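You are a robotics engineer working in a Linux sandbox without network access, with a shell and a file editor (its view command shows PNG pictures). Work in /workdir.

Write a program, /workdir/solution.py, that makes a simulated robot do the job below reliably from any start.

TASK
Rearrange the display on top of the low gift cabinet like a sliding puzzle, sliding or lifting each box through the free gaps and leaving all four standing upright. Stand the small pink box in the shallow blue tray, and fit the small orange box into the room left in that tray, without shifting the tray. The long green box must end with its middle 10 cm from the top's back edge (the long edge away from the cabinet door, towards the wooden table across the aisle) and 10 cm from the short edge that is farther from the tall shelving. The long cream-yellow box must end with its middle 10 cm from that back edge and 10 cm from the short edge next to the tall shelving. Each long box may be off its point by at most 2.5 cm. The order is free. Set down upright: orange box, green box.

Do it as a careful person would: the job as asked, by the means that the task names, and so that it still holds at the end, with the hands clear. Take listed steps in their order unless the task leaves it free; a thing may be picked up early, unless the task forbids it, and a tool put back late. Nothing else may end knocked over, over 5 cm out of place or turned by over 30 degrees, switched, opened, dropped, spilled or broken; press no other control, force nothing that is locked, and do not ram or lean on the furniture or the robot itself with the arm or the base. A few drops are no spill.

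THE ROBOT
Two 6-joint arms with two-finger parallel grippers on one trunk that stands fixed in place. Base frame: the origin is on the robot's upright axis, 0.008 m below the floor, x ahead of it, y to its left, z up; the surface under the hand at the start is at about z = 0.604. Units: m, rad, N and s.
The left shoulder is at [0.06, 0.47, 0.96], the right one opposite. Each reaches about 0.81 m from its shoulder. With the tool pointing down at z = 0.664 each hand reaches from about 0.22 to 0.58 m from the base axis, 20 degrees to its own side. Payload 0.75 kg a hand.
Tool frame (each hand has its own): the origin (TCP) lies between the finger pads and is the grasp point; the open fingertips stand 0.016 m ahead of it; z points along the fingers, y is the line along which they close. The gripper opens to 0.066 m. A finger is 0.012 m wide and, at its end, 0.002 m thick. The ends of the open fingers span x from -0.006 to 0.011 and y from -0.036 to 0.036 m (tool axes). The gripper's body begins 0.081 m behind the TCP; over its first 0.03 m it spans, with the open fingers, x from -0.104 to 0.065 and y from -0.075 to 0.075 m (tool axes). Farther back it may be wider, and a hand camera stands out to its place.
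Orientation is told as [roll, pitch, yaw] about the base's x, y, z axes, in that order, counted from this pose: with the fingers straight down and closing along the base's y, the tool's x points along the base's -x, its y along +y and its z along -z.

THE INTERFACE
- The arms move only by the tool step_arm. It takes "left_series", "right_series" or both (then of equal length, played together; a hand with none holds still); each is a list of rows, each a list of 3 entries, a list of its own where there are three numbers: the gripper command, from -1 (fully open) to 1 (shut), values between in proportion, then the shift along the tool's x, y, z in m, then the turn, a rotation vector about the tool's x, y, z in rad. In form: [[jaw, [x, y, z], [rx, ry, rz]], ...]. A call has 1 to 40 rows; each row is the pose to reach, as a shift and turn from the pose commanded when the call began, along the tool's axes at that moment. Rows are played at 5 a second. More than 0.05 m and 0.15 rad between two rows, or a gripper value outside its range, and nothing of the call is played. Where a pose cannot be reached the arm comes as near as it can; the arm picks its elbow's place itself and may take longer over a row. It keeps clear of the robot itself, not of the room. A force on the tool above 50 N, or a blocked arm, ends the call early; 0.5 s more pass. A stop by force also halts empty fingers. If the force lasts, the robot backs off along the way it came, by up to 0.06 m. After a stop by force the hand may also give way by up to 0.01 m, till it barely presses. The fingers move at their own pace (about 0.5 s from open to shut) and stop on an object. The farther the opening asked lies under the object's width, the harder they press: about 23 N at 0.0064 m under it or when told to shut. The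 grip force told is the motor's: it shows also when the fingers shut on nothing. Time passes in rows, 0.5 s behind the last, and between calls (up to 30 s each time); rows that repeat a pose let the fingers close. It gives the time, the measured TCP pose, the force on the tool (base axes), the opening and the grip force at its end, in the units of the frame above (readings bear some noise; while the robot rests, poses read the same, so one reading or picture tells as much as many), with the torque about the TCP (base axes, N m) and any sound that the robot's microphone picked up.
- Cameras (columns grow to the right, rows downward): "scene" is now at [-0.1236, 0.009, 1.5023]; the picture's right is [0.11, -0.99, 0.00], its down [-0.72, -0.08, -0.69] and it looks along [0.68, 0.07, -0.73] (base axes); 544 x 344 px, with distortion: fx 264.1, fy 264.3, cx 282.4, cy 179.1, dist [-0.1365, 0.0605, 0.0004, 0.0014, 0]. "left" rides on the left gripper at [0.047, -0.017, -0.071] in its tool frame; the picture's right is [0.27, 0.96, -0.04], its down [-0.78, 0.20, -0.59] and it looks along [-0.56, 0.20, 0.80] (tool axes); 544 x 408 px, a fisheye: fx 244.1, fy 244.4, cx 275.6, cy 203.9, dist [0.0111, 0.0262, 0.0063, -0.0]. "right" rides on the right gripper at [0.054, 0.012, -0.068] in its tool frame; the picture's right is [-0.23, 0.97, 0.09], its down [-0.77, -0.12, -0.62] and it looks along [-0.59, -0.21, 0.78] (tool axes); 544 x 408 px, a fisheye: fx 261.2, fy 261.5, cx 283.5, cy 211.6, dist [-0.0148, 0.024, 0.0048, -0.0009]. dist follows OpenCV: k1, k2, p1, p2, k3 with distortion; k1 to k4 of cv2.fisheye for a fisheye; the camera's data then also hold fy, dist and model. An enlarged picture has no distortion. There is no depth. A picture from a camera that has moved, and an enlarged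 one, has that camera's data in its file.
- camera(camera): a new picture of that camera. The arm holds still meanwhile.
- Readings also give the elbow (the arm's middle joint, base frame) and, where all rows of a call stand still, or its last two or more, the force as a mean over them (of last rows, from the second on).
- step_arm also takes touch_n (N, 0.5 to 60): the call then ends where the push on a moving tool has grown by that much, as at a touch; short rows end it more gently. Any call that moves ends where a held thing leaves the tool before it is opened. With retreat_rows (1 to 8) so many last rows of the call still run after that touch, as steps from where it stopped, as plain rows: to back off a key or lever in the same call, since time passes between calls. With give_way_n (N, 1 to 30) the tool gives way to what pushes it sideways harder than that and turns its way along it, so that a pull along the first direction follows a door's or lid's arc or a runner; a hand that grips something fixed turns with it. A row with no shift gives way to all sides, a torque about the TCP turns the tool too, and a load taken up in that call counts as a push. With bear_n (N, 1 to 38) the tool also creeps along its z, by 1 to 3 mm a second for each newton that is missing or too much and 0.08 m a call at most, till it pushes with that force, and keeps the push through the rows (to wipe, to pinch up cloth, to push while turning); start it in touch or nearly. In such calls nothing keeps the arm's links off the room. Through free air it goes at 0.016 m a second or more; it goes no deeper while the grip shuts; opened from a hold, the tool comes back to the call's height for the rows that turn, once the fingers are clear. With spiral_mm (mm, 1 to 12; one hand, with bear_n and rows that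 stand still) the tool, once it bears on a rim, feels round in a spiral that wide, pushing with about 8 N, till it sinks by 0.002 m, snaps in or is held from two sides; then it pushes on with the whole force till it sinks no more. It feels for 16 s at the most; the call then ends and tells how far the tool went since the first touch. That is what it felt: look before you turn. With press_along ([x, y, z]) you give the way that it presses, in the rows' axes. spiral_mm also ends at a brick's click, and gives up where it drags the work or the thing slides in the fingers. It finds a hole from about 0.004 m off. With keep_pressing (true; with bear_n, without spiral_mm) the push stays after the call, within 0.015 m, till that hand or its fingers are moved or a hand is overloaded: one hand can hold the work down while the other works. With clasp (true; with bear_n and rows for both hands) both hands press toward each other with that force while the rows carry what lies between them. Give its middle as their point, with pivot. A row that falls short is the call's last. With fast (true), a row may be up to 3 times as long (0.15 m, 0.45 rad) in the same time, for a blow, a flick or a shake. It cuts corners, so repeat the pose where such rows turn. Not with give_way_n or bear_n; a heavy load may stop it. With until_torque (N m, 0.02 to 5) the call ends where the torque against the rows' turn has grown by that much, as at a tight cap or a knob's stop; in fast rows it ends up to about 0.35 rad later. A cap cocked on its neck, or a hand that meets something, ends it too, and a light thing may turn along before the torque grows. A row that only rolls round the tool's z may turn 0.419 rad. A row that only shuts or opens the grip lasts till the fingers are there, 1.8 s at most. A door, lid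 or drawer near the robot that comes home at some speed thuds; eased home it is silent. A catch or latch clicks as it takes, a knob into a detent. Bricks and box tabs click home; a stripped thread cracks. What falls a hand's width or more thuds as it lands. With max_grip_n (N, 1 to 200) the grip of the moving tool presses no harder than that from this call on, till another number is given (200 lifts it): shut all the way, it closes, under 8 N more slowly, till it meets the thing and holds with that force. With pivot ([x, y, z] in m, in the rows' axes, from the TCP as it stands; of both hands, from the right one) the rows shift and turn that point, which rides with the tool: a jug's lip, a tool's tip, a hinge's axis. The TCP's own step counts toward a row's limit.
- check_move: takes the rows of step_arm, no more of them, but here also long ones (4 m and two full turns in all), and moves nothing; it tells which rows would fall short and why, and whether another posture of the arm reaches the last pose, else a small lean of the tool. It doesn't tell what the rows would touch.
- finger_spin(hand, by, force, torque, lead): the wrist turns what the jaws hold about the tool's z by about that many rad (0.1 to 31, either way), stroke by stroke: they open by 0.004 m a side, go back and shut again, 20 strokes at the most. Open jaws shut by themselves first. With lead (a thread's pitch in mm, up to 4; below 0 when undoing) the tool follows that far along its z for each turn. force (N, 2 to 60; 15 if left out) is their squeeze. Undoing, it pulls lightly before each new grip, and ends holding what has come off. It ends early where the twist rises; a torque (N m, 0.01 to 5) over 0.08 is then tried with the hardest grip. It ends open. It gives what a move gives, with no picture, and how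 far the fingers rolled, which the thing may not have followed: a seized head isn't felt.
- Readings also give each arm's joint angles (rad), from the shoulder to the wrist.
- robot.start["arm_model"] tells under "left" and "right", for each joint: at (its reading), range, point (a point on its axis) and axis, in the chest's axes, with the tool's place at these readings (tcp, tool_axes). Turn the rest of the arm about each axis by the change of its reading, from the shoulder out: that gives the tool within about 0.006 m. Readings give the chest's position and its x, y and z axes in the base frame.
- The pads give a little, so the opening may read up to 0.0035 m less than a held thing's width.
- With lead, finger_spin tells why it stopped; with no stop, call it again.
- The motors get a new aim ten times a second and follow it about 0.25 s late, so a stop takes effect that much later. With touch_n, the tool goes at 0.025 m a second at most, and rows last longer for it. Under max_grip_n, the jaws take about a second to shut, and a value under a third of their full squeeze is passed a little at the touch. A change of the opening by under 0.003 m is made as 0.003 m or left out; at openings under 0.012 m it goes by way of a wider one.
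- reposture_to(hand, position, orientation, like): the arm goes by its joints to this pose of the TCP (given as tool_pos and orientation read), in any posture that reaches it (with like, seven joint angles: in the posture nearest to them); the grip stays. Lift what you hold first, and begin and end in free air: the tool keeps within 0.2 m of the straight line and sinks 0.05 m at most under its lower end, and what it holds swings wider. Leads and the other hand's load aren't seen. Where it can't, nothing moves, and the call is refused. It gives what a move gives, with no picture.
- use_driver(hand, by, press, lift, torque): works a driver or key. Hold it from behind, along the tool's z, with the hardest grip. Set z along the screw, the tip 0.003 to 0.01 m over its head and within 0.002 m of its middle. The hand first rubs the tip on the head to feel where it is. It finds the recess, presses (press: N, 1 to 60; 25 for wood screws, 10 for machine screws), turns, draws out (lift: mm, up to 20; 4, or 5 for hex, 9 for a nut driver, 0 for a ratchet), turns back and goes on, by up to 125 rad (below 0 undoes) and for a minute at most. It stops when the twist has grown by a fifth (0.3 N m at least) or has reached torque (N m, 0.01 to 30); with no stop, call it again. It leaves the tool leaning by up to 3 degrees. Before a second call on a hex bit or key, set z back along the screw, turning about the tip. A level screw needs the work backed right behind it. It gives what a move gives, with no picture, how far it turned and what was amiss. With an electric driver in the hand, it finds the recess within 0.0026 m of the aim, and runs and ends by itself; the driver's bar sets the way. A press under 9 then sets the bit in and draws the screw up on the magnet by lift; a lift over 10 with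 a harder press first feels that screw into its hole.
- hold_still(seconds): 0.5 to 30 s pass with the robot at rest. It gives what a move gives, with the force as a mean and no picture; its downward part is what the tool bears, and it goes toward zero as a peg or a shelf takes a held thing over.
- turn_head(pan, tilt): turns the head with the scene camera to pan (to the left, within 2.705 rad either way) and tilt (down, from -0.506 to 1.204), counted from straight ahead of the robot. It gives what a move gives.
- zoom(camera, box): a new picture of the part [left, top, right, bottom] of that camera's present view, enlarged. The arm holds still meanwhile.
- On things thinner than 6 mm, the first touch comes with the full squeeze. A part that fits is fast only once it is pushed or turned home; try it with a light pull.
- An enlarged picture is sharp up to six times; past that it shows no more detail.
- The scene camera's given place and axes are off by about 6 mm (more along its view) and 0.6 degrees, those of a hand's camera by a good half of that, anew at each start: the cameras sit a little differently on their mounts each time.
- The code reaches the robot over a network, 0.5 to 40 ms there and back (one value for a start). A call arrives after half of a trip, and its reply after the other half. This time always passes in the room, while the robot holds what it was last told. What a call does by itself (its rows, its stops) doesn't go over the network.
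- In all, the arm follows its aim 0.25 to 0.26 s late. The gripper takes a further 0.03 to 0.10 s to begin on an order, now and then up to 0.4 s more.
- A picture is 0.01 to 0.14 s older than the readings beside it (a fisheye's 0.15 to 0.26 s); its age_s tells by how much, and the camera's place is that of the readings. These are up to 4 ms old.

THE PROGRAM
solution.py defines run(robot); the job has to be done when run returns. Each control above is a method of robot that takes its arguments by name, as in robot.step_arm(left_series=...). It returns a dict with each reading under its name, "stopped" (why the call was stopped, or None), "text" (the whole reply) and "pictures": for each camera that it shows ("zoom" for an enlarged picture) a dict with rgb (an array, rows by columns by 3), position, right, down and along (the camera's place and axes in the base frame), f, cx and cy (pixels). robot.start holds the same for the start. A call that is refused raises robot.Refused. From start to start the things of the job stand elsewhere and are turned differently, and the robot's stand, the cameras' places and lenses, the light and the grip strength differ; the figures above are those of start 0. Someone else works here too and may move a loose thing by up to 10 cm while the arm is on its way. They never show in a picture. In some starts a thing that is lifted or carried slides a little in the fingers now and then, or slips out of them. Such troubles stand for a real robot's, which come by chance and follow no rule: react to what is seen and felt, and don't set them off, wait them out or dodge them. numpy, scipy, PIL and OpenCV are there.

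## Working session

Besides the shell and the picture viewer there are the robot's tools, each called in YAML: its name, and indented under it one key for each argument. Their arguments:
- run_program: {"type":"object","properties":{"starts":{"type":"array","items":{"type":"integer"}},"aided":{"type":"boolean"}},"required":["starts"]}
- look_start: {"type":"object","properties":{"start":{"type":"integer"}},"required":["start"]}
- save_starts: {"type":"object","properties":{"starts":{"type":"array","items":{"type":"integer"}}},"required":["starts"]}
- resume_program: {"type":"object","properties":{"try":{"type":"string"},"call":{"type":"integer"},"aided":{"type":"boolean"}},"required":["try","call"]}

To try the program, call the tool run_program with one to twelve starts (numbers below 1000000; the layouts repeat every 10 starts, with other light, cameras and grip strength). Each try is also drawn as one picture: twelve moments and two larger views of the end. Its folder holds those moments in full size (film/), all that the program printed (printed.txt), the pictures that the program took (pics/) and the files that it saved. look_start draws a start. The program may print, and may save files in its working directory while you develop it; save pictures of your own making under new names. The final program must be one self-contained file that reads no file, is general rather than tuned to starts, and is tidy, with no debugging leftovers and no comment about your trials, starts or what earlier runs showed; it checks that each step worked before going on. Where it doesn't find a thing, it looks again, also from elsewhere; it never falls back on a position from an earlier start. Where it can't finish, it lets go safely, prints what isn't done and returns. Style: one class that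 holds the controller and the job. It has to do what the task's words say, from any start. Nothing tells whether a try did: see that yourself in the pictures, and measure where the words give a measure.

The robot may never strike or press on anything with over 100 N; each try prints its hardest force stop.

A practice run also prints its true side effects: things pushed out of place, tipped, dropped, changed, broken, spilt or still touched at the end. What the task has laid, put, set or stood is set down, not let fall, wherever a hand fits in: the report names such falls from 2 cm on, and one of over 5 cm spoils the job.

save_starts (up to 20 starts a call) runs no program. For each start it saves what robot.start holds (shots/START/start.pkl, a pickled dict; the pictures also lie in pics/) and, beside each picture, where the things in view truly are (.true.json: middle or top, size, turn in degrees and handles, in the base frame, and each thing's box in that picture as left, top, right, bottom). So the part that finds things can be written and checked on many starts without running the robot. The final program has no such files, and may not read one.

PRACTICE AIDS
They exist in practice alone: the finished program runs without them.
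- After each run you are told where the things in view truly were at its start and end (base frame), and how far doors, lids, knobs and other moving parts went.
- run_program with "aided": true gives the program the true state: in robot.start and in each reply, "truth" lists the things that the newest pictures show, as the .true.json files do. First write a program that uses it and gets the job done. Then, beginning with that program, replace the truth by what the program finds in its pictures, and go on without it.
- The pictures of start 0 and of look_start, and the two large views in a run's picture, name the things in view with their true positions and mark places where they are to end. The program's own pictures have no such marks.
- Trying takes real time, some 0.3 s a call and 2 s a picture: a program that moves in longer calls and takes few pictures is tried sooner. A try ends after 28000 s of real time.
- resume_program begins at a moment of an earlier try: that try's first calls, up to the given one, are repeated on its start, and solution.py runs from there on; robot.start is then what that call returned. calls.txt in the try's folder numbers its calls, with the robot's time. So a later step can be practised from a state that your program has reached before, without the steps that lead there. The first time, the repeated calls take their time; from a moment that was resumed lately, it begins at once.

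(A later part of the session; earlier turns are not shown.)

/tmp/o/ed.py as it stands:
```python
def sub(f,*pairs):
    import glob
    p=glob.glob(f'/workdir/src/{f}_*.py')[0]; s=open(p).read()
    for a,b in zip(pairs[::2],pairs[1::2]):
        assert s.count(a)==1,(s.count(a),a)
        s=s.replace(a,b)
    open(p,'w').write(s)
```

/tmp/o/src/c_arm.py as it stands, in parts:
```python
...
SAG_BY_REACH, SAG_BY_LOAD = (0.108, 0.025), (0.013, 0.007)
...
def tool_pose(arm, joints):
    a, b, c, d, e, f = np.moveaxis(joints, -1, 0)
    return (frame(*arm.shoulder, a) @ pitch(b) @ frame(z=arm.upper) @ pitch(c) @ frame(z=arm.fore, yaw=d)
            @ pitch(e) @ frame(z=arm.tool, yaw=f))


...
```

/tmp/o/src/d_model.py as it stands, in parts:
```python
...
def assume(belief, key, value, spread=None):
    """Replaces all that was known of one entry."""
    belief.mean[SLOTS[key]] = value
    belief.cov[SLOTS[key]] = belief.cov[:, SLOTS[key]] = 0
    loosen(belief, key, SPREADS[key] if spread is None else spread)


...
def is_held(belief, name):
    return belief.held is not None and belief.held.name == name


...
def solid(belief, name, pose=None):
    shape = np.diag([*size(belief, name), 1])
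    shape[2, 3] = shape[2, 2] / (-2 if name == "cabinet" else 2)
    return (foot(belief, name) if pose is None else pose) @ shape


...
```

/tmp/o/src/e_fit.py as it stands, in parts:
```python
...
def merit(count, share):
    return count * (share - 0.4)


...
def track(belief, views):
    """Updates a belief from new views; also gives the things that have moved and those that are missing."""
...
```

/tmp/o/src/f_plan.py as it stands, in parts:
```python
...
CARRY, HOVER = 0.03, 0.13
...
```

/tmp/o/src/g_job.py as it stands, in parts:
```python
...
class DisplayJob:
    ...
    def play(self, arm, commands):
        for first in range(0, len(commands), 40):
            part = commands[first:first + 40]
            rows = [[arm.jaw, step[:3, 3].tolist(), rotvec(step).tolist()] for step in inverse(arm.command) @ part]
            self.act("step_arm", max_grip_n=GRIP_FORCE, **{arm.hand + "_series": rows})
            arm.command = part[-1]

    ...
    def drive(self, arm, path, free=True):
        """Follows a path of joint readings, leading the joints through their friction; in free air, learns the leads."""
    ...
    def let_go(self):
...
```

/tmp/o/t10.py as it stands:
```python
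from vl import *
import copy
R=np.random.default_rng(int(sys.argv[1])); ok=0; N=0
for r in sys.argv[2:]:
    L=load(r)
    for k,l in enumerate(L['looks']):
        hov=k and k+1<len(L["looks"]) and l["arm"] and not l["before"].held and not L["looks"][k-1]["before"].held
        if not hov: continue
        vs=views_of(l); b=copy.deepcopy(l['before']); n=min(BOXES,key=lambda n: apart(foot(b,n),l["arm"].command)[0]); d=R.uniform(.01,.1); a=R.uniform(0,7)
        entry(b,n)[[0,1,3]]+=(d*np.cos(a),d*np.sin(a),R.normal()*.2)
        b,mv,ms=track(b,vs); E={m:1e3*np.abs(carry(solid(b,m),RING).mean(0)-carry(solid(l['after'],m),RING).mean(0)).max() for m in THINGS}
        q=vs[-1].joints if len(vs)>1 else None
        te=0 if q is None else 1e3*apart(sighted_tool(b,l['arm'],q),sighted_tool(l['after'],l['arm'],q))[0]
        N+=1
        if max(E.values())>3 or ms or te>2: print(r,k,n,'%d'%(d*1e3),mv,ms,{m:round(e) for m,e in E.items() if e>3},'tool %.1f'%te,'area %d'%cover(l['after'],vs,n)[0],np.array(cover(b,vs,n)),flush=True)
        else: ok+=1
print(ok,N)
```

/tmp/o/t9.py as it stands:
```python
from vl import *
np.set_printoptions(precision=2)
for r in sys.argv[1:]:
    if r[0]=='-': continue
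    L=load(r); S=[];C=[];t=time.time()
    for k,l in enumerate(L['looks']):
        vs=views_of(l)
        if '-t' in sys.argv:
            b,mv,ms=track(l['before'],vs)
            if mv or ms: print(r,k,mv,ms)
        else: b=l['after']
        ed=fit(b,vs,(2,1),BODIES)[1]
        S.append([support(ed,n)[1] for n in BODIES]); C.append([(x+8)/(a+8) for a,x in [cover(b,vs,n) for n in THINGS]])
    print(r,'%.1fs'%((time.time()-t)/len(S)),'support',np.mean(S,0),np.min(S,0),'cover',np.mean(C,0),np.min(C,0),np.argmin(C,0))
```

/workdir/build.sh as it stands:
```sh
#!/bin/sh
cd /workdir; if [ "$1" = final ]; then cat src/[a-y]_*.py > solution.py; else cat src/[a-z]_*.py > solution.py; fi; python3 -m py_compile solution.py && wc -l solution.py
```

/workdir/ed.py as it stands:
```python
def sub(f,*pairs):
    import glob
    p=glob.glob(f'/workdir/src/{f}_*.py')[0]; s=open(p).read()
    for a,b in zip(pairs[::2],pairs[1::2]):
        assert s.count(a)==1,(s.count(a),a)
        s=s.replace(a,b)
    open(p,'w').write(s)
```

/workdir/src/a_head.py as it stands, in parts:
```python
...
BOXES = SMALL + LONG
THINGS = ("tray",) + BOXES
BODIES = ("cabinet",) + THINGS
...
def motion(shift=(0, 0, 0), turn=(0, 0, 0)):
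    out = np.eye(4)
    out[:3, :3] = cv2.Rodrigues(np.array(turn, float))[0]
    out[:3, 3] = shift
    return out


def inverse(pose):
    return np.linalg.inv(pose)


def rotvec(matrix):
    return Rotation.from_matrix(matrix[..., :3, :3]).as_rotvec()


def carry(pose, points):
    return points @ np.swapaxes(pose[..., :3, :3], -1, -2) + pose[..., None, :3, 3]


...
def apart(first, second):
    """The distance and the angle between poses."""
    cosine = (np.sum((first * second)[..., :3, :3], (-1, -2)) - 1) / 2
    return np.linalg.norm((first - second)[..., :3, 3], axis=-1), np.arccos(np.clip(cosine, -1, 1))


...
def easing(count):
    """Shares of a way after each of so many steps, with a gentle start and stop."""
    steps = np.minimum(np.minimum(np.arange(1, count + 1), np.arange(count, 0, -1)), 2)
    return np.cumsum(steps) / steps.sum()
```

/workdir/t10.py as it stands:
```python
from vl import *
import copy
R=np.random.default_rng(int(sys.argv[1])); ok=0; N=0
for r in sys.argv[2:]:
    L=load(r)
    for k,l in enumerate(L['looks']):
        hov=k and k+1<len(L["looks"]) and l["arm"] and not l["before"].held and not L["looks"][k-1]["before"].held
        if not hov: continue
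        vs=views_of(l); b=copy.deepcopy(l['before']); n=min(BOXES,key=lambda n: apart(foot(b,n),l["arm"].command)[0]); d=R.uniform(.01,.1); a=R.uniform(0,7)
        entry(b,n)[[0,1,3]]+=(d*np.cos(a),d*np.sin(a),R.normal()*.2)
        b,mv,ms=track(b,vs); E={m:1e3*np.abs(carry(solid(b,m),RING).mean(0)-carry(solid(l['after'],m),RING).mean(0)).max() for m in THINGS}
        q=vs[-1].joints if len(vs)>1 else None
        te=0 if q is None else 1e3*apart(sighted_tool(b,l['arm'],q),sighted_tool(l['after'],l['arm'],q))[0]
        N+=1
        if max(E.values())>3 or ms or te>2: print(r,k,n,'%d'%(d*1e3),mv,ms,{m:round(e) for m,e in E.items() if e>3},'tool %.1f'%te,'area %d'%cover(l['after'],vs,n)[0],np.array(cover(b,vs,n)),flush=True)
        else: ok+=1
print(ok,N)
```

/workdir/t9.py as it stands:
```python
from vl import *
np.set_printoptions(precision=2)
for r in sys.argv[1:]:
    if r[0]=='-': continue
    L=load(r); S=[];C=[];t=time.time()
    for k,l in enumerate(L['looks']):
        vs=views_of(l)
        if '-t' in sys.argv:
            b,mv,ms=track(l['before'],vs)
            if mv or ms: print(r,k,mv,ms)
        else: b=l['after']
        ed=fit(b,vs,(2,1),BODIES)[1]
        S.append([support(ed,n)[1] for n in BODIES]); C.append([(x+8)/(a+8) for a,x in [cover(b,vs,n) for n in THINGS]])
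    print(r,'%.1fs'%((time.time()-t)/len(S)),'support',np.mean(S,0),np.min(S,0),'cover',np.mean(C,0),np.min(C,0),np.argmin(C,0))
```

View /workdir/pics/a.png

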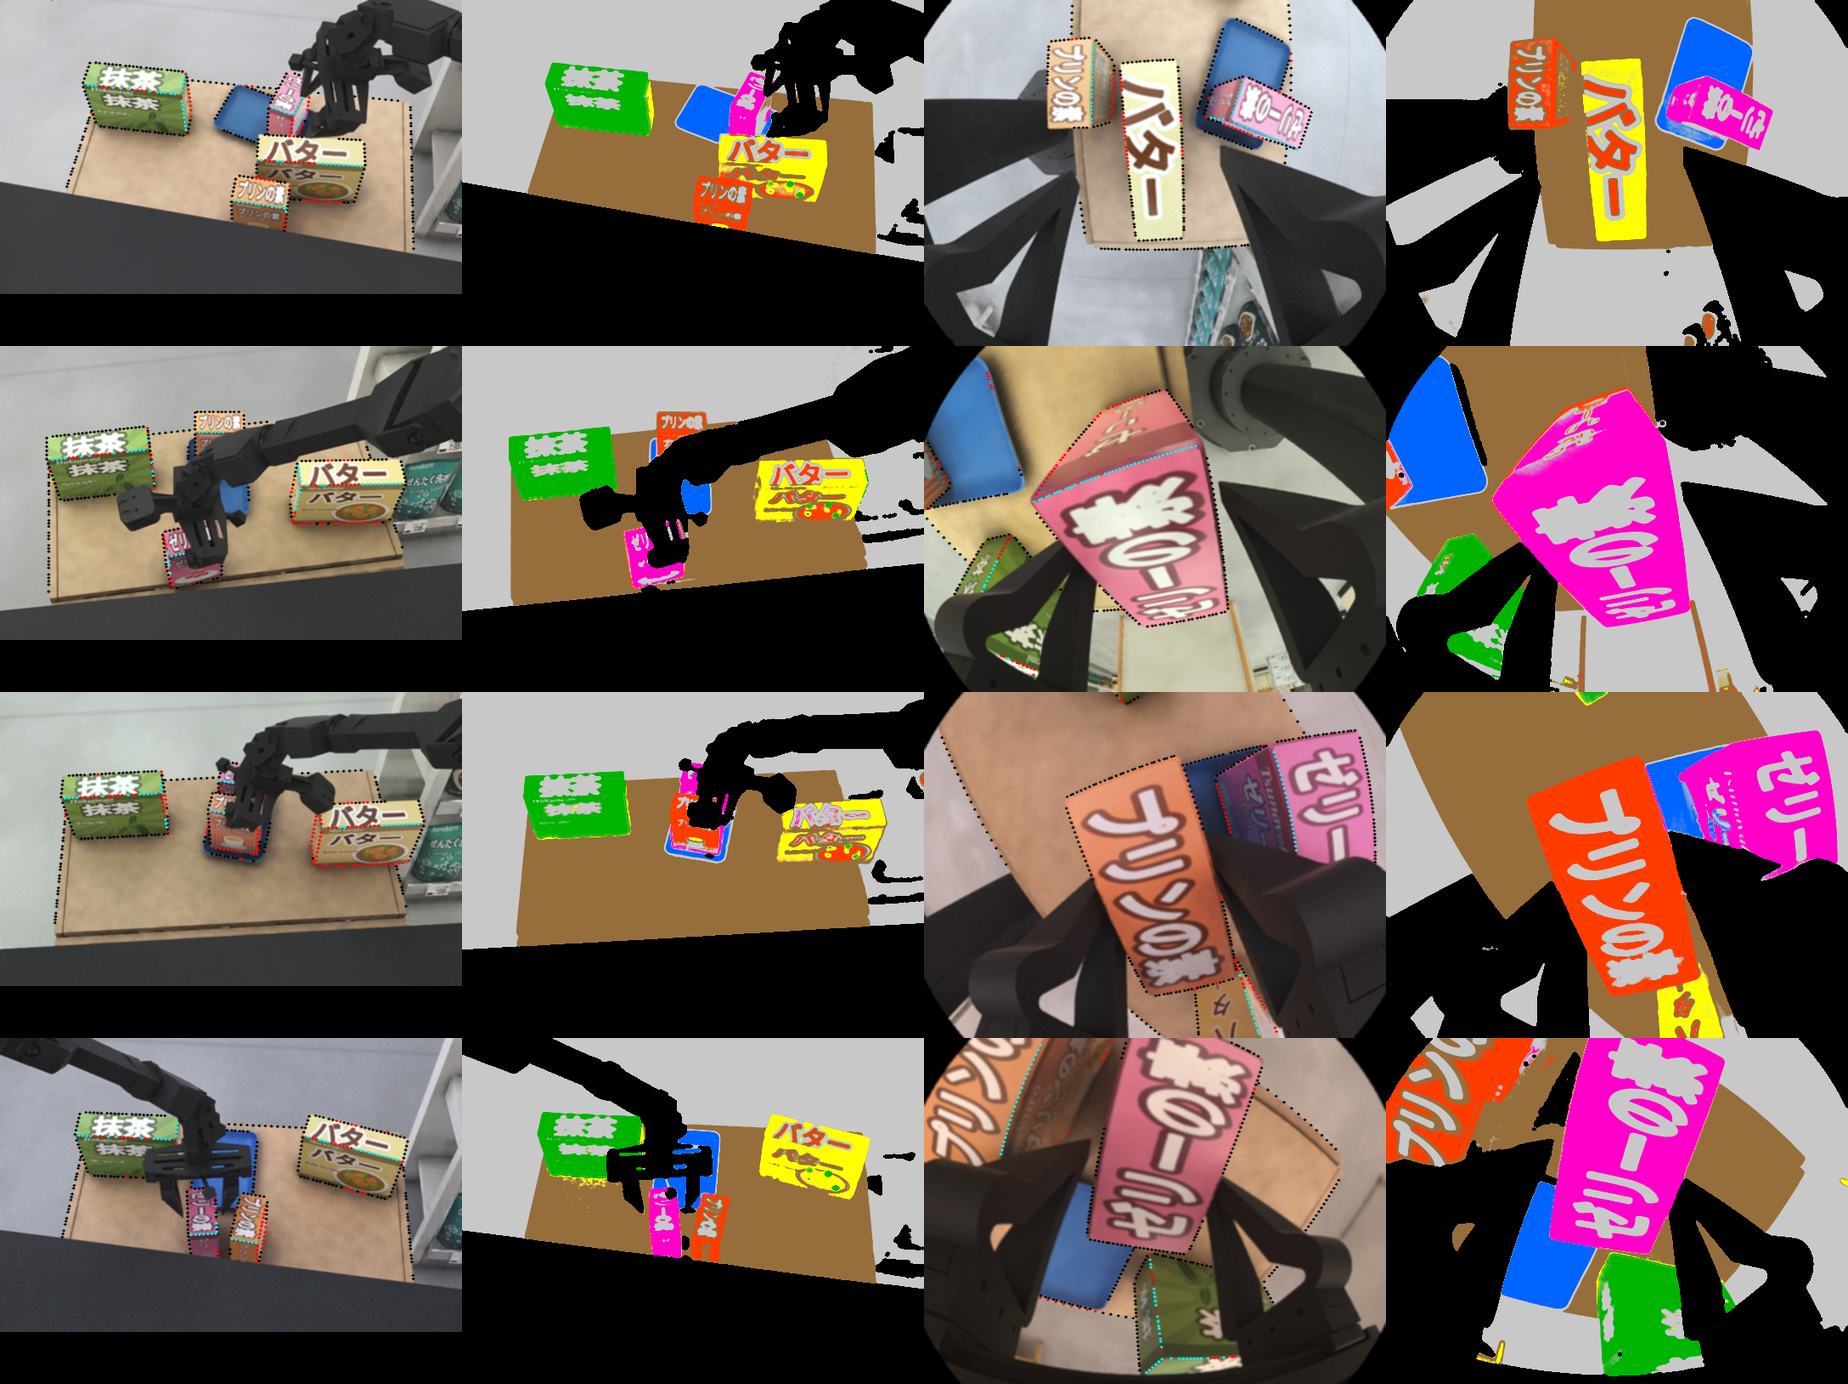

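```bash
cd /workdir && export OMP_NUM_THREADS=1 && python3 - <<'E'
from ed import sub
sub('c','''(-np.pi, -np.pi, 0.3, -2.0, 0.2, -np.pi)''','''(-np.pi, -np.pi, LEAST_BEND, -2.0, 0.2, -np.pi)''',
'''SAG_BY_REACH, SAG_BY_LOAD = (0.108, 0.025), (0.013, 0.007)
''','''SAG_BY_REACH, SAG_BY_LOAD = (0.108, 0.025), (0.013, 0.007)
# With a straighter elbow, the joints' friction reads as a force that stops the arm.
LEAST_BEND = 0.62
''')
sub('d','''found=[], held=None)''','''found=[], held=None, dropped=None)''',
'''def ground(belief''','''def displacement(first, second, name):
    """How far a thing's corners lie apart in two beliefs."""
    ours, theirs = (carry(solid(belief, name), lattice(*[(-0.5, 0.5)] * 3)) for belief in (first, second))
    return np.linalg.norm(ours[:, None] - theirs, axis=2).min(1).max()


def ground(belief''')
sub('e','''    if name in BOXES and guesses[0][1][1] < 0.55:
''','''    if name == belief.dropped and guesses[0][1][1] < 0.7:
''','''    by_outline = merit(*new_backing) - merit(*backing)
''','''    if displacement(belief, guess, name) < 0.008:
        return None
    by_outline = merit(*new_backing) - merit(*backing)
''','''also gives the things that have moved and those that are missing.''','''also gives the things that are missing.''',
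'''    standing, moved, missing = [name for name in THINGS if not is_held(belief, name)], [], []
''','''    standing, moved, missing = [name for name in THINGS if not is_held(belief, name)], False, []
''','''                moved.append(name)
''','''                moved = True
''','''    return belief, moved, missing''','''    return belief, missing''')
sub('f','CARRY, HOVER = 0.03, 0.13','CARRY, HOVER = 0.038, 0.13')
sub('g','''        for first in range(0, len(commands), 40):
            part = commands[first:first + 40]
''','''        poses = [arm.command]
        for command in commands:
            distance, angle = apart(poses[-1], command)
            poses += between(poses[-1], command, np.linspace(0, 1, 2 + int(max(distance / 0.04, angle / 0.14)))[1:])
        for first in range(1, len(poses), 40):
            part = np.array(poses[first:first + 40])
''','''        self.play(arm, np.array([arm.command] * (2 if gap else 5)))''','''        self.play(arm, [arm.command] * (2 if gap else 5))''',
'''        count = 2 + int(np.linalg.norm((end - start) / (0.06, 0.06, 0.07, 0.08, 0.08, 0.1)))
        while True:
            path = start + easing(count)[:, None] * (end - start)
            distance, angle = apart(tool_pose(arm, path[1:]), tool_pose(arm, path[:-1]))
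            if distance.max() < 0.04 and angle.max() < 0.135:
                return self.drive(arm, path)
            count += 1
''','''        count = 3 + int(np.linalg.norm((end - start) / (0.06, 0.06, 0.07, 0.08, 0.08, 0.1)))
        self.drive(arm, start + easing(count)[:, None] * (end - start))
''','''            start, step = poses[-1], inverse(poses[-1]) @ target
            distance, angle = apart(start, target)
            poses += [start @ motion(share * step[:3, 3], share * rotvec(step))
                      for share in easing(1 + int(max(distance / 0.014, angle / 0.075)))]
''','''            distance, angle = apart(poses[-1], target)
            poses += between(poses[-1], target, easing(1 + int(max(distance / 0.014, angle / 0.075))))
''','''        self.belief, moved, self.missing = track(self.belief, views)
        return not moved and not self.missing
''','''        before, (self.belief, self.missing) = self.belief, track(self.belief, views)
        standing = [name for name in THINGS if not is_held(before, name)]
        return not self.missing and all(displacement(before, self.belief, name) < 0.012 for name in standing)
''','''            self.let_go()
        if arm:''','''            self.belief.dropped = self.belief.held.name
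            self.let_go()
        if arm:''','''        assume(self.belief, name, 0, [0.002] * 3 + [0.03] * 3)
''','''        self.belief.dropped = None
        assume(self.belief, name, 0, [0.002] * 3 + [0.03] * 3)
''')
sub('a','''def lattice(''','''def between(start, end, shares):
    """Poses at these shares of the straight way from one pose to another."""
    step = inverse(start) @ end
    return [start @ motion(share * step[:3, 3], share * rotvec(step)) for share in shares]


def lattice(''')
sub('z','''import pickle, time, traceback, copy
''','''import pickle, time, traceback, copy, builtins
_DEV = open('dev.txt', 'w')


def print(*a):
    builtins.print(*a, file=_DEV, flush=True)
    if not str(a[0]).startswith((' ', 'STEP', 'clutter')): builtins.print(' '.join(map(str, a))[:700 if 'File' in str(a[0]) else 150])


''','''self.moved = r[1]; return r''','''self.moved = [(n, round(1e3 * displacement(b, r[0], n))) for n in THINGS if not is_held(b, n) and displacement(b, r[0], n) > 0.012]; return r''',
'''    print('END real %.0f cpu %.0f' % (time.time() - t, time.process_time()), 'tips',''','''    print('END real %.0f looks %d' % (time.time() - t, len(job.log)))
    print(' tips',''')
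E
sed -i 's/b,mv,ms=track(l\[.before.\],vs)/l["before"].dropped=getattr(l["before"],"dropped",None); b,ms=track(l["before"],vs); mv=[(n,round(1e3*displacement(l["before"],b,n))) for n in THINGS if not is_held(b,n) and displacement(l["before"],b,n)>.012]/' t9.py
sed -i 's/b,mv,ms=track(b,vs);/b.dropped=None; mv=0; b,ms=track(b,vs);/' t10.py
./build.sh; cat t8.py; (python3 t2.py 0 1 2 3 4 > /tmp/a1 & python3 t2.py 5 6 7 8 9 > /tmp/a2; wait; cat /tmp/a1 /tmp/a2 | cut -c1-200)
```

```text
1365 solution.py
from t2 import *
BS=[true_belief(tru(lay.truth(st).values())) for st in range(10)]; SS=[pickle.load(open(f'shots/{st}/start.pkl','rb')) for st in range(10)]
def free(b,n):
    pts=carry(solid(b,n),RING)
    if np.abs(carry(inverse(solid(b,'cabinet')),pts)[:,:2]).max()>.52: return False
    return all(clearance(pts,[solid(b,o)])>.012 and clearance(carry(solid(b,o),RING),[solid(b,n)])>.012 for o in THINGS if o!=n)
def case(seed,mix):
    import copy
    R=np.random.default_rng(seed)
    while True:
        i=R.integers(10); j=R.integers(10) if mix else i; b=copy.deepcopy(BS[i]); o=BS[j]
        if mix: entry(b,'cabinet')[[0,1,3]]+=R.normal(size=3)*(.01,.03,.04)
        for n in THINGS:
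            rel=inverse(foot(o,'cabinet'))@foot(o,n); rel[:3,3]*=scale(b)/scale(o); f=foot(b,'cabinet')@rel
            entry(b,n)[:]=(*f[:2,3],0,heading(f),0,0)
        for n in (THINGS if mix else [BOXES[R.integers(4)]]):
            keep=entry(b,n).copy()
            for _ in range(50):
                a=R.uniform(0,7); d=R.uniform(0,.04) if mix else R.uniform(.03,.1)
                entry(b,n)[:]=keep+(d*np.cos(a),d*np.sin(a),0,R.uniform(-1.6,1.6) if mix and n not in LONG else R.normal()*.15,0,0)
                if free(b,n): break
            else: entry(b,n)[:]=keep
        arms=[make_arm(SS[i],h) for h in HANDS]
        for a in arms: a.command=tool_pose(a,a.rest); entry(b,a.hand+' joints')[:]=R.normal(size=6)*SPREADS['left joints']
        far=max(min(np.linalg.norm(f[:2,3]-a.shoulder[:2]) for a in arms) for f in (foot(b,'tray'),target_point(b,'green'),target_point(b,'cream')))
        if far<.612: return b,arms,(i,j,round(far,3))
if __name__=='__main__':
  W=[]
  for seed in range(int(sys.argv[1]),int(sys.argv[2])):
    b,arms,info=case(seed,int(sys.argv[3])); t=time.time(); out,w=sim(b,arms); W.append(w)
    if w>5 or len(out)>4: print(seed,*info,'%.0fs'%(time.time()-t),' | '.join(out),flush=True)
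  print(np.percentile(W,[25,50,75,90,95]))
0 1.3s pin l t-10 d18 g(-38,0,-90) turn4 v2 c1.4 1s | ora l t0 d18 g(43,0,-90) turn-6 v0 c1.1 0s | gre l t0 d18 g(0,0,0) turn0 v0 c0.6 0s | cre r t10 d18 g(0,0,0) turn-17 v0 c0.7 0s
1 2.7s ora l t-30 d8 g(-30,0,-90) turn15 v0 c2.6 2s | pin l t-10 d18 g(41,0,-90) turn24 v0 c1.7 0s | gre l t0 d18 g(-7,0,0) turn11 v0 c0.8 0s | cre r t10 d18 g(0,0,0) turn-8 v0 c0.6 0s
2 7.0s pin l t0 d18 g(43,0,-90) turn72 v2 c1.8 3s | gre l t0 d18 g(0,0,0) turn5 v0 c0.5 3s | cre r t20 d18 g(0,0,-60) turn-62 v2 c1.9 1s | ora l t-20 d18 g(-43,0,-90) turn75 v0 c1.9 0s
3 1.0s pin r t-30 d8 g(-37,0,-90) turn-16 v0 c3.3 1s | ora r t-10 d18 g(41,0,-90) turn18 v0 c2.1 0s | gre l t-10 d18 g(0,0,0) turn-5 v0 c0.7 0s | cre r t0 d18 g(7,0,0) turn0 v0 c0.7 0s
4 1.3s pin l t0 d18 g(-46,0,-90) turn49 v0 c1.1 1s | ora l t10 d18 g(46,0,-90) turn4 v2 c1.0 0s | gre l t0 d18 g(0,0,0) turn8 v0 c0.5 0s | cre l t0 d18 g(0,0,0) turn4 v0 c0.5 0s
5 2.5s ora l t-30 d8 g(-31,0,-90) turn49 v2 c4.0 2s | pin l t10 d8 g(42,0,90) turn0 v2 c2.1 0s | gre l t0 d18 g(0,0,0) turn-13 v0 c0.6 0s | cre r t0 d18 g(0,0,0) turn0 v0 c0.5 0s
6 1.6s pin r t0 d18 g(47,0,-90) turn-4 v2 c0.9 1s | gre r t0 d18 g(0,0,0) turn-17 v0 c0.6 0s | cre r t20 d18 g(0,0,0) turn-2 v0 c1.4 0s | ora r t-10 d18 g(-47,0,-90) turn-62 v0 c1.2 0s
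7 7.5s gre l t0 d18 g(0,0,-45) turn-45 v0 c1.0 4s | cre r t30 d18 g(0,0,-15) turn-16 v0 c1.3 2s | ora l t-10 d18 g(-43,0,-90) turn85 v2 c1.5 1s | pin l t30 d8 g(38,0,-90) turn-66 v2 c2.9 0s
8 21.2s gre l t20 d18 g(0,0,0) turn0 v0 c0.8 12s | cre r t0 d18 g(0,0,0) turn6 v0 c0.5 6s | pin r t20 d18 g(-37,0,-90) turn-14 v2 c2.7 3s | ora r t0 d18 g(42,0,-90) turn-3 v0 c1.4 0s
9 5.4s gre l t10 d18 g(0,0,0) turn-2 v0 c0.7 3s | cre r t20 d18 g(0,0,-15) turn-16 v0 c0.9 1s | pin l t-10 d18 g(37,0,-90) turn81 v2 c2.4 1s | ora l t0 d18 g(-41,0,-90) turn96 v0 c1.6 0s
```

run_program:
  starts: [12,14,15,16,20,21,22,23,25,27,28,29]
  aided: true

```text
start 12: the program ran to its end; ended at 17 s after 21 calls; force stops 0; side effects: none; picture: runs/014_start12/film.png
truly, at the start (base frame, m): jelly mix box middle [0.295, 0.174, 0.643], turned -86.0 degrees; coin dish middle [0.5, 0.107, 0.597], turned 76.0 degrees; pudding mix box middle [0.302, 0.08, 0.643], turned -89.0 degrees; butter biscuits box middle [0.382, 0.018, 0.648], turned -83.0 degrees; gift cabinet top top [0.427, 0.129, 0.59], turned -86.0 degrees; matcha wafers box middle [0.374, 0.314, 0.648], turned -92.0 degrees
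truly, at the end (base frame, m): jelly mix box middle [0.295, 0.174, 0.643], turned -86.0 degrees; coin dish middle [0.5, 0.107, 0.597], turned 76.0 degrees; pudding mix box middle [0.302, 0.08, 0.643], turned -89.0 degrees; butter biscuits box middle [0.382, 0.018, 0.648], turned -83.0 degrees; gift cabinet top top [0.427, 0.129, 0.59], turned -86.0 degrees; matcha wafers box middle [0.374, 0.314, 0.648], turned -92.0 degrees
^^^^^^^^^^^^^^^^^^^
  File "solution.py", line 1313, in spy
    r = plain(b, views); self.edges = fit(r[0], views, (1,), BODIES)[1]; self.moved = [(n, round(1e3 * displacement(b, r[0], n))) for n in THINGS if not is_held(b, n) and displacement(b, r[0], n) > 0.012]; return r
  File "solution.py", line 650, in track
    guess = seek_anew(belief, views[:count + 1], name, support(edges, name))
  File "solution.py", line 625, in seek_anew
    if name == belief.dropped and guesses[0][1][1] < 0.7:
               ^^^^^^^^^^^^^^
AttributeError: 'types.SimpleNamespace' object has no attribute 'dropped'

END real 43 looks 0

start 14: the program ran to its end; ended at 16 s after 21 calls; force stops 0; side effects: none; picture: runs/014_start14/film.png
truly, at the start (base frame, m): jelly mix box middle [0.614, 0.416, 0.695], turned 118.0 degrees; coin dish middle [0.497, 0.449, 0.645], turned 78.0 degrees; pudding mix box middle [0.638, 0.537, 0.695], turned -16.0 degrees; butter biscuits box middle [0.543, 0.649, 0.7], turned 82.0 degrees; gift cabinet top top [0.514, 0.454, 0.638], turned 86.0 degrees; matcha wafers box middle [0.545, 0.242, 0.7], turned 78.0 degrees
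truly, at the end (base frame, m): jelly mix box middle [0.614, 0.416, 0.695], turned 118.0 degrees; coin dish middle [0.497, 0.449, 0.645], turned 78.0 degrees; pudding mix box middle [0.638, 0.537, 0.695], turned -16.0 degrees; butter biscuits box middle [0.543, 0.649, 0.7], turned 82.0 degrees; gift cabinet top top [0.514, 0.454, 0.638], turned 86.0 degrees; matcha wafers box middle [0.545, 0.242, 0.7], turned 78.0 degrees
^^^^^^^^^^^^^^^^^^^
  File "solution.py", line 1313, in spy
    r = plain(b, views); self.edges = fit(r[0], views, (1,), BODIES)[1]; self.moved = [(n, round(1e3 * displacement(b, r[0], n))) for n in THINGS if not is_held(b, n) and displacement(b, r[0], n) > 0.012]; return r
  File "solution.py", line 650, in track
    guess = seek_anew(belief, views[:count + 1], name, support(edges, name))
  File "solution.py", line 625, in seek_anew
    if name == belief.dropped and guesses[0][1][1] < 0.7:
               ^^^^^^^^^^^^^^
AttributeError: 'types.SimpleNamespace' object has no attribute 'dropped'

END real 42 looks 0

start 15: the program ran to its end; ended at 17 s after 21 calls; force stops 0; side effects: none; picture: runs/014_start15/film.png
truly, at the start (base frame, m): jelly mix box middle [0.304, 0.114, 0.647], turned 105.0 degrees; coin dish middle [0.508, 0.089, 0.602], turned -165.0 degrees; pudding mix box middle [0.325, -0.068, 0.647], turned -124.0 degrees; butter biscuits box middle [0.42, -0.149, 0.652], turned -85.0 degrees; gift cabinet top top [0.422, 0.067, 0.595], turned -86.0 degrees; matcha wafers box middle [0.355, 0.203, 0.652], turned -72.0 degrees
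truly, at the end (base frame, m): jelly mix box middle [0.304, 0.114, 0.647], turned 105.0 degrees; coin dish middle [0.508, 0.089, 0.602], turned -165.0 degrees; pudding mix box middle [0.325, -0.068, 0.647], turned -124.0 degrees; butter biscuits box middle [0.42, -0.149, 0.652], turned -85.0 degrees; gift cabinet top top [0.422, 0.067, 0.595], turned -86.0 degrees; matcha wafers box middle [0.355, 0.203, 0.652], turned -72.0 degrees
^^^^^^^^^^^^^^^^^^^
  File "solution.py", line 1313, in spy
    r = plain(b, views); self.edges = fit(r[0], views, (1,), BODIES)[1]; self.moved = [(n, round(1e3 * displacement(b, r[0], n))) for n in THINGS if not is_held(b, n) and displacement(b, r[0], n) > 0.012]; return r
  File "solution.py", line 650, in track
    guess = seek_anew(belief, views[:count + 1], name, support(edges, name))
  File "solution.py", line 625, in seek_anew
    if name == belief.dropped and guesses[0][1][1] < 0.7:
               ^^^^^^^^^^^^^^
AttributeError: 'types.SimpleNamespace' object has no attribute 'dropped'

END real 45 looks 0

start 16: the program ran to its end; ended at 25 s after 24 calls; force stops 0; side effects: none; picture: runs/014_start16/film.png
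truly, at the start (base frame, m): jelly mix box middle [0.538, -0.484, 0.713], turned -29.0 degrees; coin dish middle [0.43, -0.337, 0.661], turned -123.0 degrees; pudding mix box middle [0.632, -0.369, 0.713], turned 29.0 degrees; butter biscuits box middle [0.645, -0.245, 0.718], turned 54.0 degrees; gift cabinet top top [0.478, -0.356, 0.654], turned 51.0 degrees; matcha wafers box middle [0.418, -0.567, 0.718], turned 68.0 degrees
truly, at the end (base frame, m): jelly mix box middle [0.538, -0.484, 0.713], turned -29.0 degrees; coin dish middle [0.43, -0.337, 0.661], turned -123.0 degrees; pudding mix box middle [0.632, -0.369, 0.713], turned 29.0 degrees; butter biscuits box middle [0.645, -0.245, 0.718], turned 54.0 degrees; gift cabinet top top [0.478, -0.356, 0.654], turned 51.0 degrees; matcha wafers box middle [0.418, -0.567, 0.718], turned 68.0 degrees
^^^^^^^^^^^^^^^^^^^
  File "solution.py", line 1313, in spy
    r = plain(b, views); self.edges = fit(r[0], views, (1,), BODIES)[1]; self.moved = [(n, round(1e3 * displacement(b, r[0], n))) for n in THINGS if not is_held(b, n) and displacement(b, r[0], n) > 0.012]; return r
  File "solution.py", line 650, in track
    guess = seek_anew(belief, views[:count + 1], name, support(edges, name))
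  File "solution.py", line 625, in seek_anew
    if name == belief.dropped and guesses[0][1][1] < 0.7:
               ^^^^^^^^^^^^^^
AttributeError: 'types.SimpleNamespace' object has no attribute 'dropped'

END real 61 looks 1

start 20: the program ran to its end; ended at 24 s after 24 calls; force stops 0; side effects: none; picture: runs/014_start20/film.png
truly, at the start (base frame, m): jelly mix box middle [0.332, 0.121, 0.657], turned -93.0 degrees; coin dish middle [0.464, 0.086, 0.611], turned -179.0 degrees; pudding mix box middle [0.334, 0.014, 0.657], turned -83.0 degrees; butter biscuits box middle [0.348, -0.137, 0.662], turned -72.0 degrees; gift cabinet top top [0.43, 0.094, 0.604], turned -89.0 degrees; matcha wafers box middle [0.31, 0.278, 0.662], turned -89.0 degrees
truly, at the end (base frame, m): jelly mix box middle [0.332, 0.121, 0.657], turned -93.0 degrees; coin dish middle [0.464, 0.086, 0.611], turned -179.0 degrees; pudding mix box middle [0.334, 0.014, 0.657], turned -83.0 degrees; butter biscuits box middle [0.348, -0.137, 0.662], turned -72.0 degrees; gift cabinet top top [0.43, 0.094, 0.604], turned -89.0 degrees; matcha wafers box middle [0.31, 0.278, 0.662], turned -89.0 degrees
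^^^^^^^^^^^^^^^^^^^
  File "solution.py", line 1313, in spy
    r = plain(b, views); self.edges = fit(r[0], views, (1,), BODIES)[1]; self.moved = [(n, round(1e3 * displacement(b, r[0], n))) for n in THINGS if not is_held(b, n) and displacement(b, r[0], n) > 0.012]; return r
  File "solution.py", line 650, in track
    guess = seek_anew(belief, views[:count + 1], name, support(edges, name))
  File "solution.py", line 625, in seek_anew
    if name == belief.dropped and guesses[0][1][1] < 0.7:
               ^^^^^^^^^^^^^^
AttributeError: 'types.SimpleNamespace' object has no attribute 'dropped'

END real 62 looks 1

start 21: the program ran to its end; ended at 16 s after 21 calls; force stops 0; side effects: none; picture: runs/014_start21/film.png
truly, at the start (base frame, m): jelly mix box middle [0.328, 0.144, 0.629], turned -21.0 degrees; coin dish middle [0.51, 0.101, 0.584], turned 94.0 degrees; pudding mix box middle [0.326, 0.048, 0.629], turned -11.0 degrees; butter biscuits box middle [0.378, -0.093, 0.634], turned -84.0 degrees; gift cabinet top top [0.433, 0.094, 0.578], turned -92.0 degrees; matcha wafers box middle [0.381, 0.278, 0.634], turned -103.0 degrees
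truly, at the end (base frame, m): jelly mix box middle [0.328, 0.144, 0.629], turned -21.0 degrees; coin dish middle [0.51, 0.101, 0.584], turned 94.0 degrees; pudding mix box middle [0.326, 0.048, 0.629], turned -11.0 degrees; butter biscuits box middle [0.378, -0.093, 0.634], turned -84.0 degrees; gift cabinet top top [0.433, 0.094, 0.578], turned -92.0 degrees; matcha wafers box middle [0.381, 0.278, 0.634], turned -103.0 degrees
^^^^^^^^^^^^^^^^^^^
  File "solution.py", line 1313, in spy
    r = plain(b, views); self.edges = fit(r[0], views, (1,), BODIES)[1]; self.moved = [(n, round(1e3 * displacement(b, r[0], n))) for n in THINGS if not is_held(b, n) and displacement(b, r[0], n) > 0.012]; return r
  File "solution.py", line 650, in track
    guess = seek_anew(belief, views[:count + 1], name, support(edges, name))
  File "solution.py", line 625, in seek_anew
    if name == belief.dropped and guesses[0][1][1] < 0.7:
               ^^^^^^^^^^^^^^
AttributeError: 'types.SimpleNamespace' object has no attribute 'dropped'

END real 44 looks 0

start 22: the program ran to its end; ended at 16 s after 21 calls; force stops 0; side effects: none; picture: runs/014_start22/film.png
truly, at the start (base frame, m): jelly mix box middle [0.295, 0.174, 0.643], turned -86.0 degrees; coin dish middle [0.5, 0.107, 0.597], turned 76.0 degrees; pudding mix box middle [0.302, 0.08, 0.643], turned -89.0 degrees; butter biscuits box middle [0.382, 0.018, 0.648], turned -83.0 degrees; gift cabinet top top [0.427, 0.129, 0.59], turned -86.0 degrees; matcha wafers box middle [0.374, 0.314, 0.648], turned -92.0 degrees
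truly, at the end (base frame, m): jelly mix box middle [0.295, 0.174, 0.643], turned -86.0 degrees; coin dish middle [0.5, 0.107, 0.597], turned 76.0 degrees; pudding mix box middle [0.302, 0.08, 0.643], turned -89.0 degrees; butter biscuits box middle [0.382, 0.018, 0.648], turned -83.0 degrees; gift cabinet top top [0.427, 0.129, 0.59], turned -86.0 degrees; matcha wafers box middle [0.374, 0.314, 0.648], turned -92.0 degrees
^^^^^^^^^^^^^^^^^^^
  File "solution.py", line 1313, in spy
    r = plain(b, views); self.edges = fit(r[0], views, (1,), BODIES)[1]; self.moved = [(n, round(1e3 * displacement(b, r[0], n))) for n in THINGS if not is_held(b, n) and displacement(b, r[0], n) > 0.012]; return r
  File "solution.py", line 650, in track
    guess = seek_anew(belief, views[:count + 1], name, support(edges, name))
  File "solution.py", line 625, in seek_anew
    if name == belief.dropped and guesses[0][1][1] < 0.7:
               ^^^^^^^^^^^^^^
AttributeError: 'types.SimpleNamespace' object has no attribute 'dropped'

END real 46 looks 0

start 23: the program ran to its end; ended at 202 s after 139 calls; force stops 0; side effects: none; picture: runs/014_start23/film.png
truly, at the start (base frame, m): jelly mix box middle [0.393, -0.013, 0.629], turned -89.0 degrees; coin dish middle [0.511, -0.061, 0.584], turned 165.0 degrees; pudding mix box middle [0.346, -0.124, 0.629], turned 56.0 degrees; butter biscuits box middle [0.44, -0.254, 0.634], turned -91.0 degrees; gift cabinet top top [0.472, -0.033, 0.578], turned -90.0 degrees; matcha wafers box middle [0.409, 0.185, 0.634], turned -84.0 degrees; bath salts pouch middle [0.72, -0.556, 0.811], turned -105.0 degrees
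truly, at the end (base frame, m): jelly mix box middle [0.47, -0.048, 0.633], turned -105.0 degrees; coin dish middle [0.511, -0.06, 0.584], turned 165.0 degrees; pudding mix box middle [0.54, -0.067, 0.633], turned 75.0 degrees; butter biscuits box middle [0.522, -0.218, 0.634], turned -90.0 degrees; gift cabinet top top [0.472, -0.033, 0.578], turned -90.0 degrees; matcha wafers box middle [0.523, 0.147, 0.634], turned -90.0 degrees
truly, parts that move: gift cabinet door turns from 0 (shut) to 105 (open) degrees: 0 at the start, 0 to 0 on the way, 0 at the end
END real 534 looks 31

start 25: the program ran to its end; ended at 42 s after 34 calls; force stops 0; side effects: none; picture: runs/014_start25/film.png
truly, at the start (base frame, m): jelly mix box middle [0.304, 0.114, 0.647], turned 105.0 degrees; coin dish middle [0.508, 0.089, 0.602], turned -165.0 degrees; pudding mix box middle [0.325, -0.068, 0.647], turned -124.0 degrees; butter biscuits box middle [0.42, -0.149, 0.652], turned -85.0 degrees; gift cabinet top top [0.422, 0.067, 0.595], turned -86.0 degrees; matcha wafers box middle [0.355, 0.203, 0.652], turned -72.0 degrees
truly, at the end (base frame, m): jelly mix box middle [0.304, 0.114, 0.647], turned 105.0 degrees; coin dish middle [0.508, 0.089, 0.602], turned -165.0 degrees; pudding mix box middle [0.325, -0.068, 0.647], turned -124.0 degrees; butter biscuits box middle [0.42, -0.149, 0.652], turned -85.0 degrees; gift cabinet top top [0.422, 0.067, 0.595], turned -86.0 degrees; matcha wafers box middle [0.355, 0.203, 0.652], turned -72.0 degrees; gift cabinet door middle [0.262, 0.054, 0.307], turned to 0.0 degrees (shut 0.0, open 105.0)
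truly, parts that move: gift cabinet door turns from 0 (shut) to 105 (open) degrees: 0 at the start, 0 to 0 on the way, 0 at the end
^^^^^^^^^^^^^^^^^^^
  File "solution.py", line 1313, in spy
    r = plain(b, views); self.edges = fit(r[0], views, (1,), BODIES)[1]; self.moved = [(n, round(1e3 * displacement(b, r[0], n))) for n in THINGS if not is_held(b, n) and displacement(b, r[0], n) > 0.012]; return r
  File "solution.py", line 650, in track
    guess = seek_anew(belief, views[:count + 1], name, support(edges, name))
  File "solution.py", line 625, in seek_anew
    if name == belief.dropped and guesses[0][1][1] < 0.7:
               ^^^^^^^^^^^^^^
AttributeError: 'types.SimpleNamespace' object has no attribute 'dropped'

END real 103 looks 4

start 27: the program ran to its end; ended at 16 s after 21 calls; force stops 0; side effects: none; picture: runs/014_start27/film.png
truly, at the start (base frame, m): jelly mix box middle [0.375, 0.211, 0.654], turned -102.0 degrees; coin dish middle [0.57, 0.153, 0.607], turned -79.0 degrees; pudding mix box middle [0.373, 0.108, 0.654], turned -74.0 degrees; butter biscuits box middle [0.472, -0.047, 0.659], turned -86.0 degrees; gift cabinet top top [0.471, 0.12, 0.6], turned -87.0 degrees; matcha wafers box middle [0.446, 0.35, 0.659], turned -87.0 degrees
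truly, at the end (base frame, m): jelly mix box middle [0.375, 0.211, 0.654], turned -102.0 degrees; coin dish middle [0.57, 0.153, 0.607], turned -79.0 degrees; pudding mix box middle [0.373, 0.108, 0.654], turned -74.0 degrees; butter biscuits box middle [0.472, -0.047, 0.659], turned -86.0 degrees; gift cabinet top top [0.471, 0.12, 0.6], turned -87.0 degrees; matcha wafers box middle [0.446, 0.35, 0.659], turned -87.0 degrees
^^^^^^^^^^^^^^^^^^^
  File "solution.py", line 1313, in spy
    r = plain(b, views); self.edges = fit(r[0], views, (1,), BODIES)[1]; self.moved = [(n, round(1e3 * displacement(b, r[0], n))) for n in THINGS if not is_held(b, n) and displacement(b, r[0], n) > 0.012]; return r
  File "solution.py", line 650, in track
    guess = seek_anew(belief, views[:count + 1], name, support(edges, name))
  File "solution.py", line 625, in seek_anew
    if name == belief.dropped and guesses[0][1][1] < 0.7:
               ^^^^^^^^^^^^^^
AttributeError: 'types.SimpleNamespace' object has no attribute 'dropped'

END real 44 looks 0

start 28: the program ran to its end; ended at 16 s after 21 calls; force stops 0; side effects: none; picture: runs/014_start28/film.png
truly, at the start (base frame, m): jelly mix box middle [0.327, -0.035, 0.638], turned -82.0 degrees; coin dish middle [0.498, -0.095, 0.593], turned 173.0 degrees; pudding mix box middle [0.333, -0.127, 0.638], turned -94.0 degrees; butter biscuits box middle [0.41, -0.288, 0.643], turned -95.0 degrees; gift cabinet top top [0.464, -0.088, 0.586], turned -89.0 degrees; matcha wafers box middle [0.44, 0.122, 0.643], turned -88.0 degrees
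truly, at the end (base frame, m): jelly mix box middle [0.327, -0.035, 0.638], turned -82.0 degrees; coin dish middle [0.498, -0.095, 0.593], turned 173.0 degrees; pudding mix box middle [0.333, -0.127, 0.638], turned -94.0 degrees; butter biscuits box middle [0.41, -0.288, 0.643], turned -95.0 degrees; gift cabinet top top [0.464, -0.088, 0.586], turned -89.0 degrees; matcha wafers box middle [0.44, 0.122, 0.643], turned -88.0 degrees
^^^^^^^^^^^^^^^^^^^
  File "solution.py", line 1313, in spy
    r = plain(b, views); self.edges = fit(r[0], views, (1,), BODIES)[1]; self.moved = [(n, round(1e3 * displacement(b, r[0], n))) for n in THINGS if not is_held(b, n) and displacement(b, r[0], n) > 0.012]; return r
  File "solution.py", line 650, in track
    guess = seek_anew(belief, views[:count + 1], name, support(edges, name))
  File "solution.py", line 625, in seek_anew
    if name == belief.dropped and guesses[0][1][1] < 0.7:
               ^^^^^^^^^^^^^^
AttributeError: 'types.SimpleNamespace' object has no attribute 'dropped'

END real 45 looks 0

start 29: the program ran to its end; ended at 16 s after 21 calls; force stops 0; side effects: none; picture: runs/014_start29/film.png
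truly, at the start (base frame, m): jelly mix box middle [0.328, 0.136, 0.623], turned -168.0 degrees; coin dish middle [0.471, 0.126, 0.578], turned 4.0 degrees; pudding mix box middle [0.327, 0.066, 0.623], turned 177.0 degrees; butter biscuits box middle [0.444, -0.059, 0.628], turned -84.0 degrees; gift cabinet top top [0.427, 0.095, 0.572], turned -85.0 degrees; matcha wafers box middle [0.289, 0.291, 0.628], turned -83.0 degrees
truly, at the end (base frame, m): jelly mix box middle [0.328, 0.136, 0.623], turned -168.0 degrees; coin dish middle [0.471, 0.126, 0.578], turned 4.0 degrees; pudding mix box middle [0.327, 0.066, 0.623], turned 177.0 degrees; butter biscuits box middle [0.444, -0.059, 0.628], turned -84.0 degrees; gift cabinet top top [0.427, 0.095, 0.572], turned -85.0 degrees; matcha wafers box middle [0.289, 0.291, 0.628], turned -83.0 degrees
^^^^^^^^^^^^^^^^^^^
  File "solution.py", line 1313, in spy
    r = plain(b, views); self.edges = fit(r[0], views, (1,), BODIES)[1]; self.moved = [(n, round(1e3 * displacement(b, r[0], n))) for n in THINGS if not is_held(b, n) and displacement(b, r[0], n) > 0.012]; return r
  File "solution.py", line 650, in track
    guess = seek_anew(belief, views[:count + 1], name, support(edges, name))
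  File "solution.py", line 625, in seek_anew
    if name == belief.dropped and guesses[0][1][1] < 0.7:
               ^^^^^^^^^^^^^^
AttributeError: 'types.SimpleNamespace' object has no attribute 'dropped'

END real 45 looks 0
```

```bash
cd /workdir && export OMP_NUM_THREADS=1 && python3 - <<'E'
from ed import sub
sub('d','''def entry(belief, key):''','''def variant(belief, **changes):
    return SimpleNamespace(**{**vars(belief), "mean": belief.mean.copy(), "cov": belief.cov.copy(), **changes})


def entry(belief, key):''')
sub('e','''SimpleNamespace(**vars(prior)), SimpleNamespace(**vars(prior))''','''variant(prior), variant(prior)''',
'''    belief.mean, belief.cov = belief.mean.copy(), root @ inverse(hessian) @ root.T''','''    belief.cov = root @ inverse(hessian) @ root.T''',
'''SimpleNamespace(mean=belief.mean.copy(), cov=0 * belief.cov, held=belief.held,
                                found=[''','''variant(belief, cov=0 * belief.cov, found=[''',
'''SimpleNamespace(mean=belief.mean.copy(), cov=0 * belief.cov, held=belief.held, found=belief.found)''','''variant(belief, cov=0 * belief.cov)''',
'''SimpleNamespace(**{**vars(belief), "mean": belief.mean.copy(), "cov": belief.cov.copy()})''','''variant(belief)''')
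sub('f','''SimpleNamespace(mean=belief.mean, held=None, found=there)''','''variant(belief, held=None, found=there)''',
'''SimpleNamespace(mean=stage.belief.mean.copy(), held=None, found=BODIES)''','''variant(stage.belief, held=None)''')
E
./build.sh; grep -n "SimpleNamespace(" src/[d-g]*.py | cut -c1-150; (python3 t9.py -t 013_start1{2,4,3} > /tmp/a1 2>&1 & python3 t9.py -t 013_start1{5,6,8} > /tmp/a2 2>&1; wait; cat /tmp/a1 /tmp/a2 | cut -c1-200)
```

```text
1368 solution.py
src/d_model.py:21:    return SimpleNamespace(mean=np.zeros(len(spread)), cov=np.diag(spread ** 2), found=[], held=None, dropped=None)
src/d_model.py:25:    return SimpleNamespace(**{**vars(belief), "mean": belief.mean.copy(), "cov": belief.cov.copy(), **changes})
src/e_fit.py:74:    return SimpleNamespace(view=view, name=name, points=points[index], pixels=pixels[index],
src/f_plan.py:155:            moves.append(SimpleNamespace(name=name, arm=arms[a], grasp=grasps[g], goal=goal, cost=table[a, g],
src/f_plan.py:217:            best[half] = SimpleNamespace(belief=after, pending=pending, moves=stage.moves + [move],
src/f_plan.py:240:    offer(SimpleNamespace(belief=belief, pending=pending, moves=[], cost=0, ahead=ahead))
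src/g_job.py:225:        self.belief.held = SimpleNamespace(name=name, arm=arm, joints=self.joints(arm), grip=grip, gap=width, width=width)
013_start12 0 [('orange', 49)] []
013_start12 2 [('orange', 41)] []
013_start12 19 [('orange', 82)] []
013_start12 20 [('orange', 58)] []
013_start12 21 [('orange', 73)] []
013_start12 22 [('orange', 61)] []
013_start12 23 [('orange', 58)] []
013_start12 24 [('orange', 57)] []
013_start12 25 [('orange', 57)] []
013_start12 26 [('orange', 63)] []
013_start12 27 [('orange', 63)] []
013_start12 28 [('orange', 63)] []
013_start12 29 [('orange', 63)] []
013_start12 30 [('orange', 64)] []
013_start12 31 [('orange', 62)] []
013_start12 32 [('orange', 64)] []
013_start12 33 [('orange', 64)] []
013_start12 1.7s support [0.96 0.98 0.78 0.66 0.89 0.75] [0.93 0.74 0.7  0.29 0.77 0.6 ] cover [0.81 0.66 0.54 0.71 0.37] [0.75 0.58 0.35 0.59 0.23] [ 2 26 16  2  5]
013_start14 2.0s support [0.93 0.85 0.85 0.9  0.73 0.77] [0.83 0.71 0.77 0.54 0.67 0.61] cover [0.6  0.7  0.54 0.59 0.54] [0.47 0.5  0.33 0.36 0.44] [21  0  5  7  3]
013_start13 1.6s support [0.97 0.85 0.96 0.88 0.94 0.47] [0.93 0.48 0.83 0.59 0.86 0.4 ] cover [0.73 0.8  0.6  0.71 0.24] [0.32 0.69 0.52 0.63 0.16] [30  6  0  1 11]
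013_start15 1.8s support [0.99 0.83 0.85 0.82 0.89 0.54] [0.94 0.56 0.61 0.56 0.73 0.39] cover [0.69 0.66 0.62 0.61 0.34] [0.4  0.6  0.44 0.51 0.14] [31  0 27  6  4]
013_start16 1 [('orange', 12)] []
013_start16 1.3s support [0.99 0.98 0.96 0.85 0.76 0.77] [0.92 0.88 0.68 0.59 0.65 0.65] cover [0.84 0.77 0.57 0.58 0.49] [ 0.71  0.57 -0.    0.45  0.41] [42 50 48 45  1]
013_start18 20 [('orange', 37)] []
013_start18 22 [('orange', 48)] []
013_start18 24 [('orange', 36)] []
013_start18 26 [('orange', 36)] []
013_start18 28 [('orange', 37)] []
013_start18 33 [('orange', 41)] []
013_start18 34 [('orange', 43)] []
013_start18 1.7s support [0.98 0.92 0.89 0.71 0.96 0.62] [0.83 0.74 0.74 0.19 0.84 0.5 ] cover [0.71 0.71 0.61 0.74 0.41] [0.2  0.57 0.39 0.67 0.22] [36  6 33 14  9]
```

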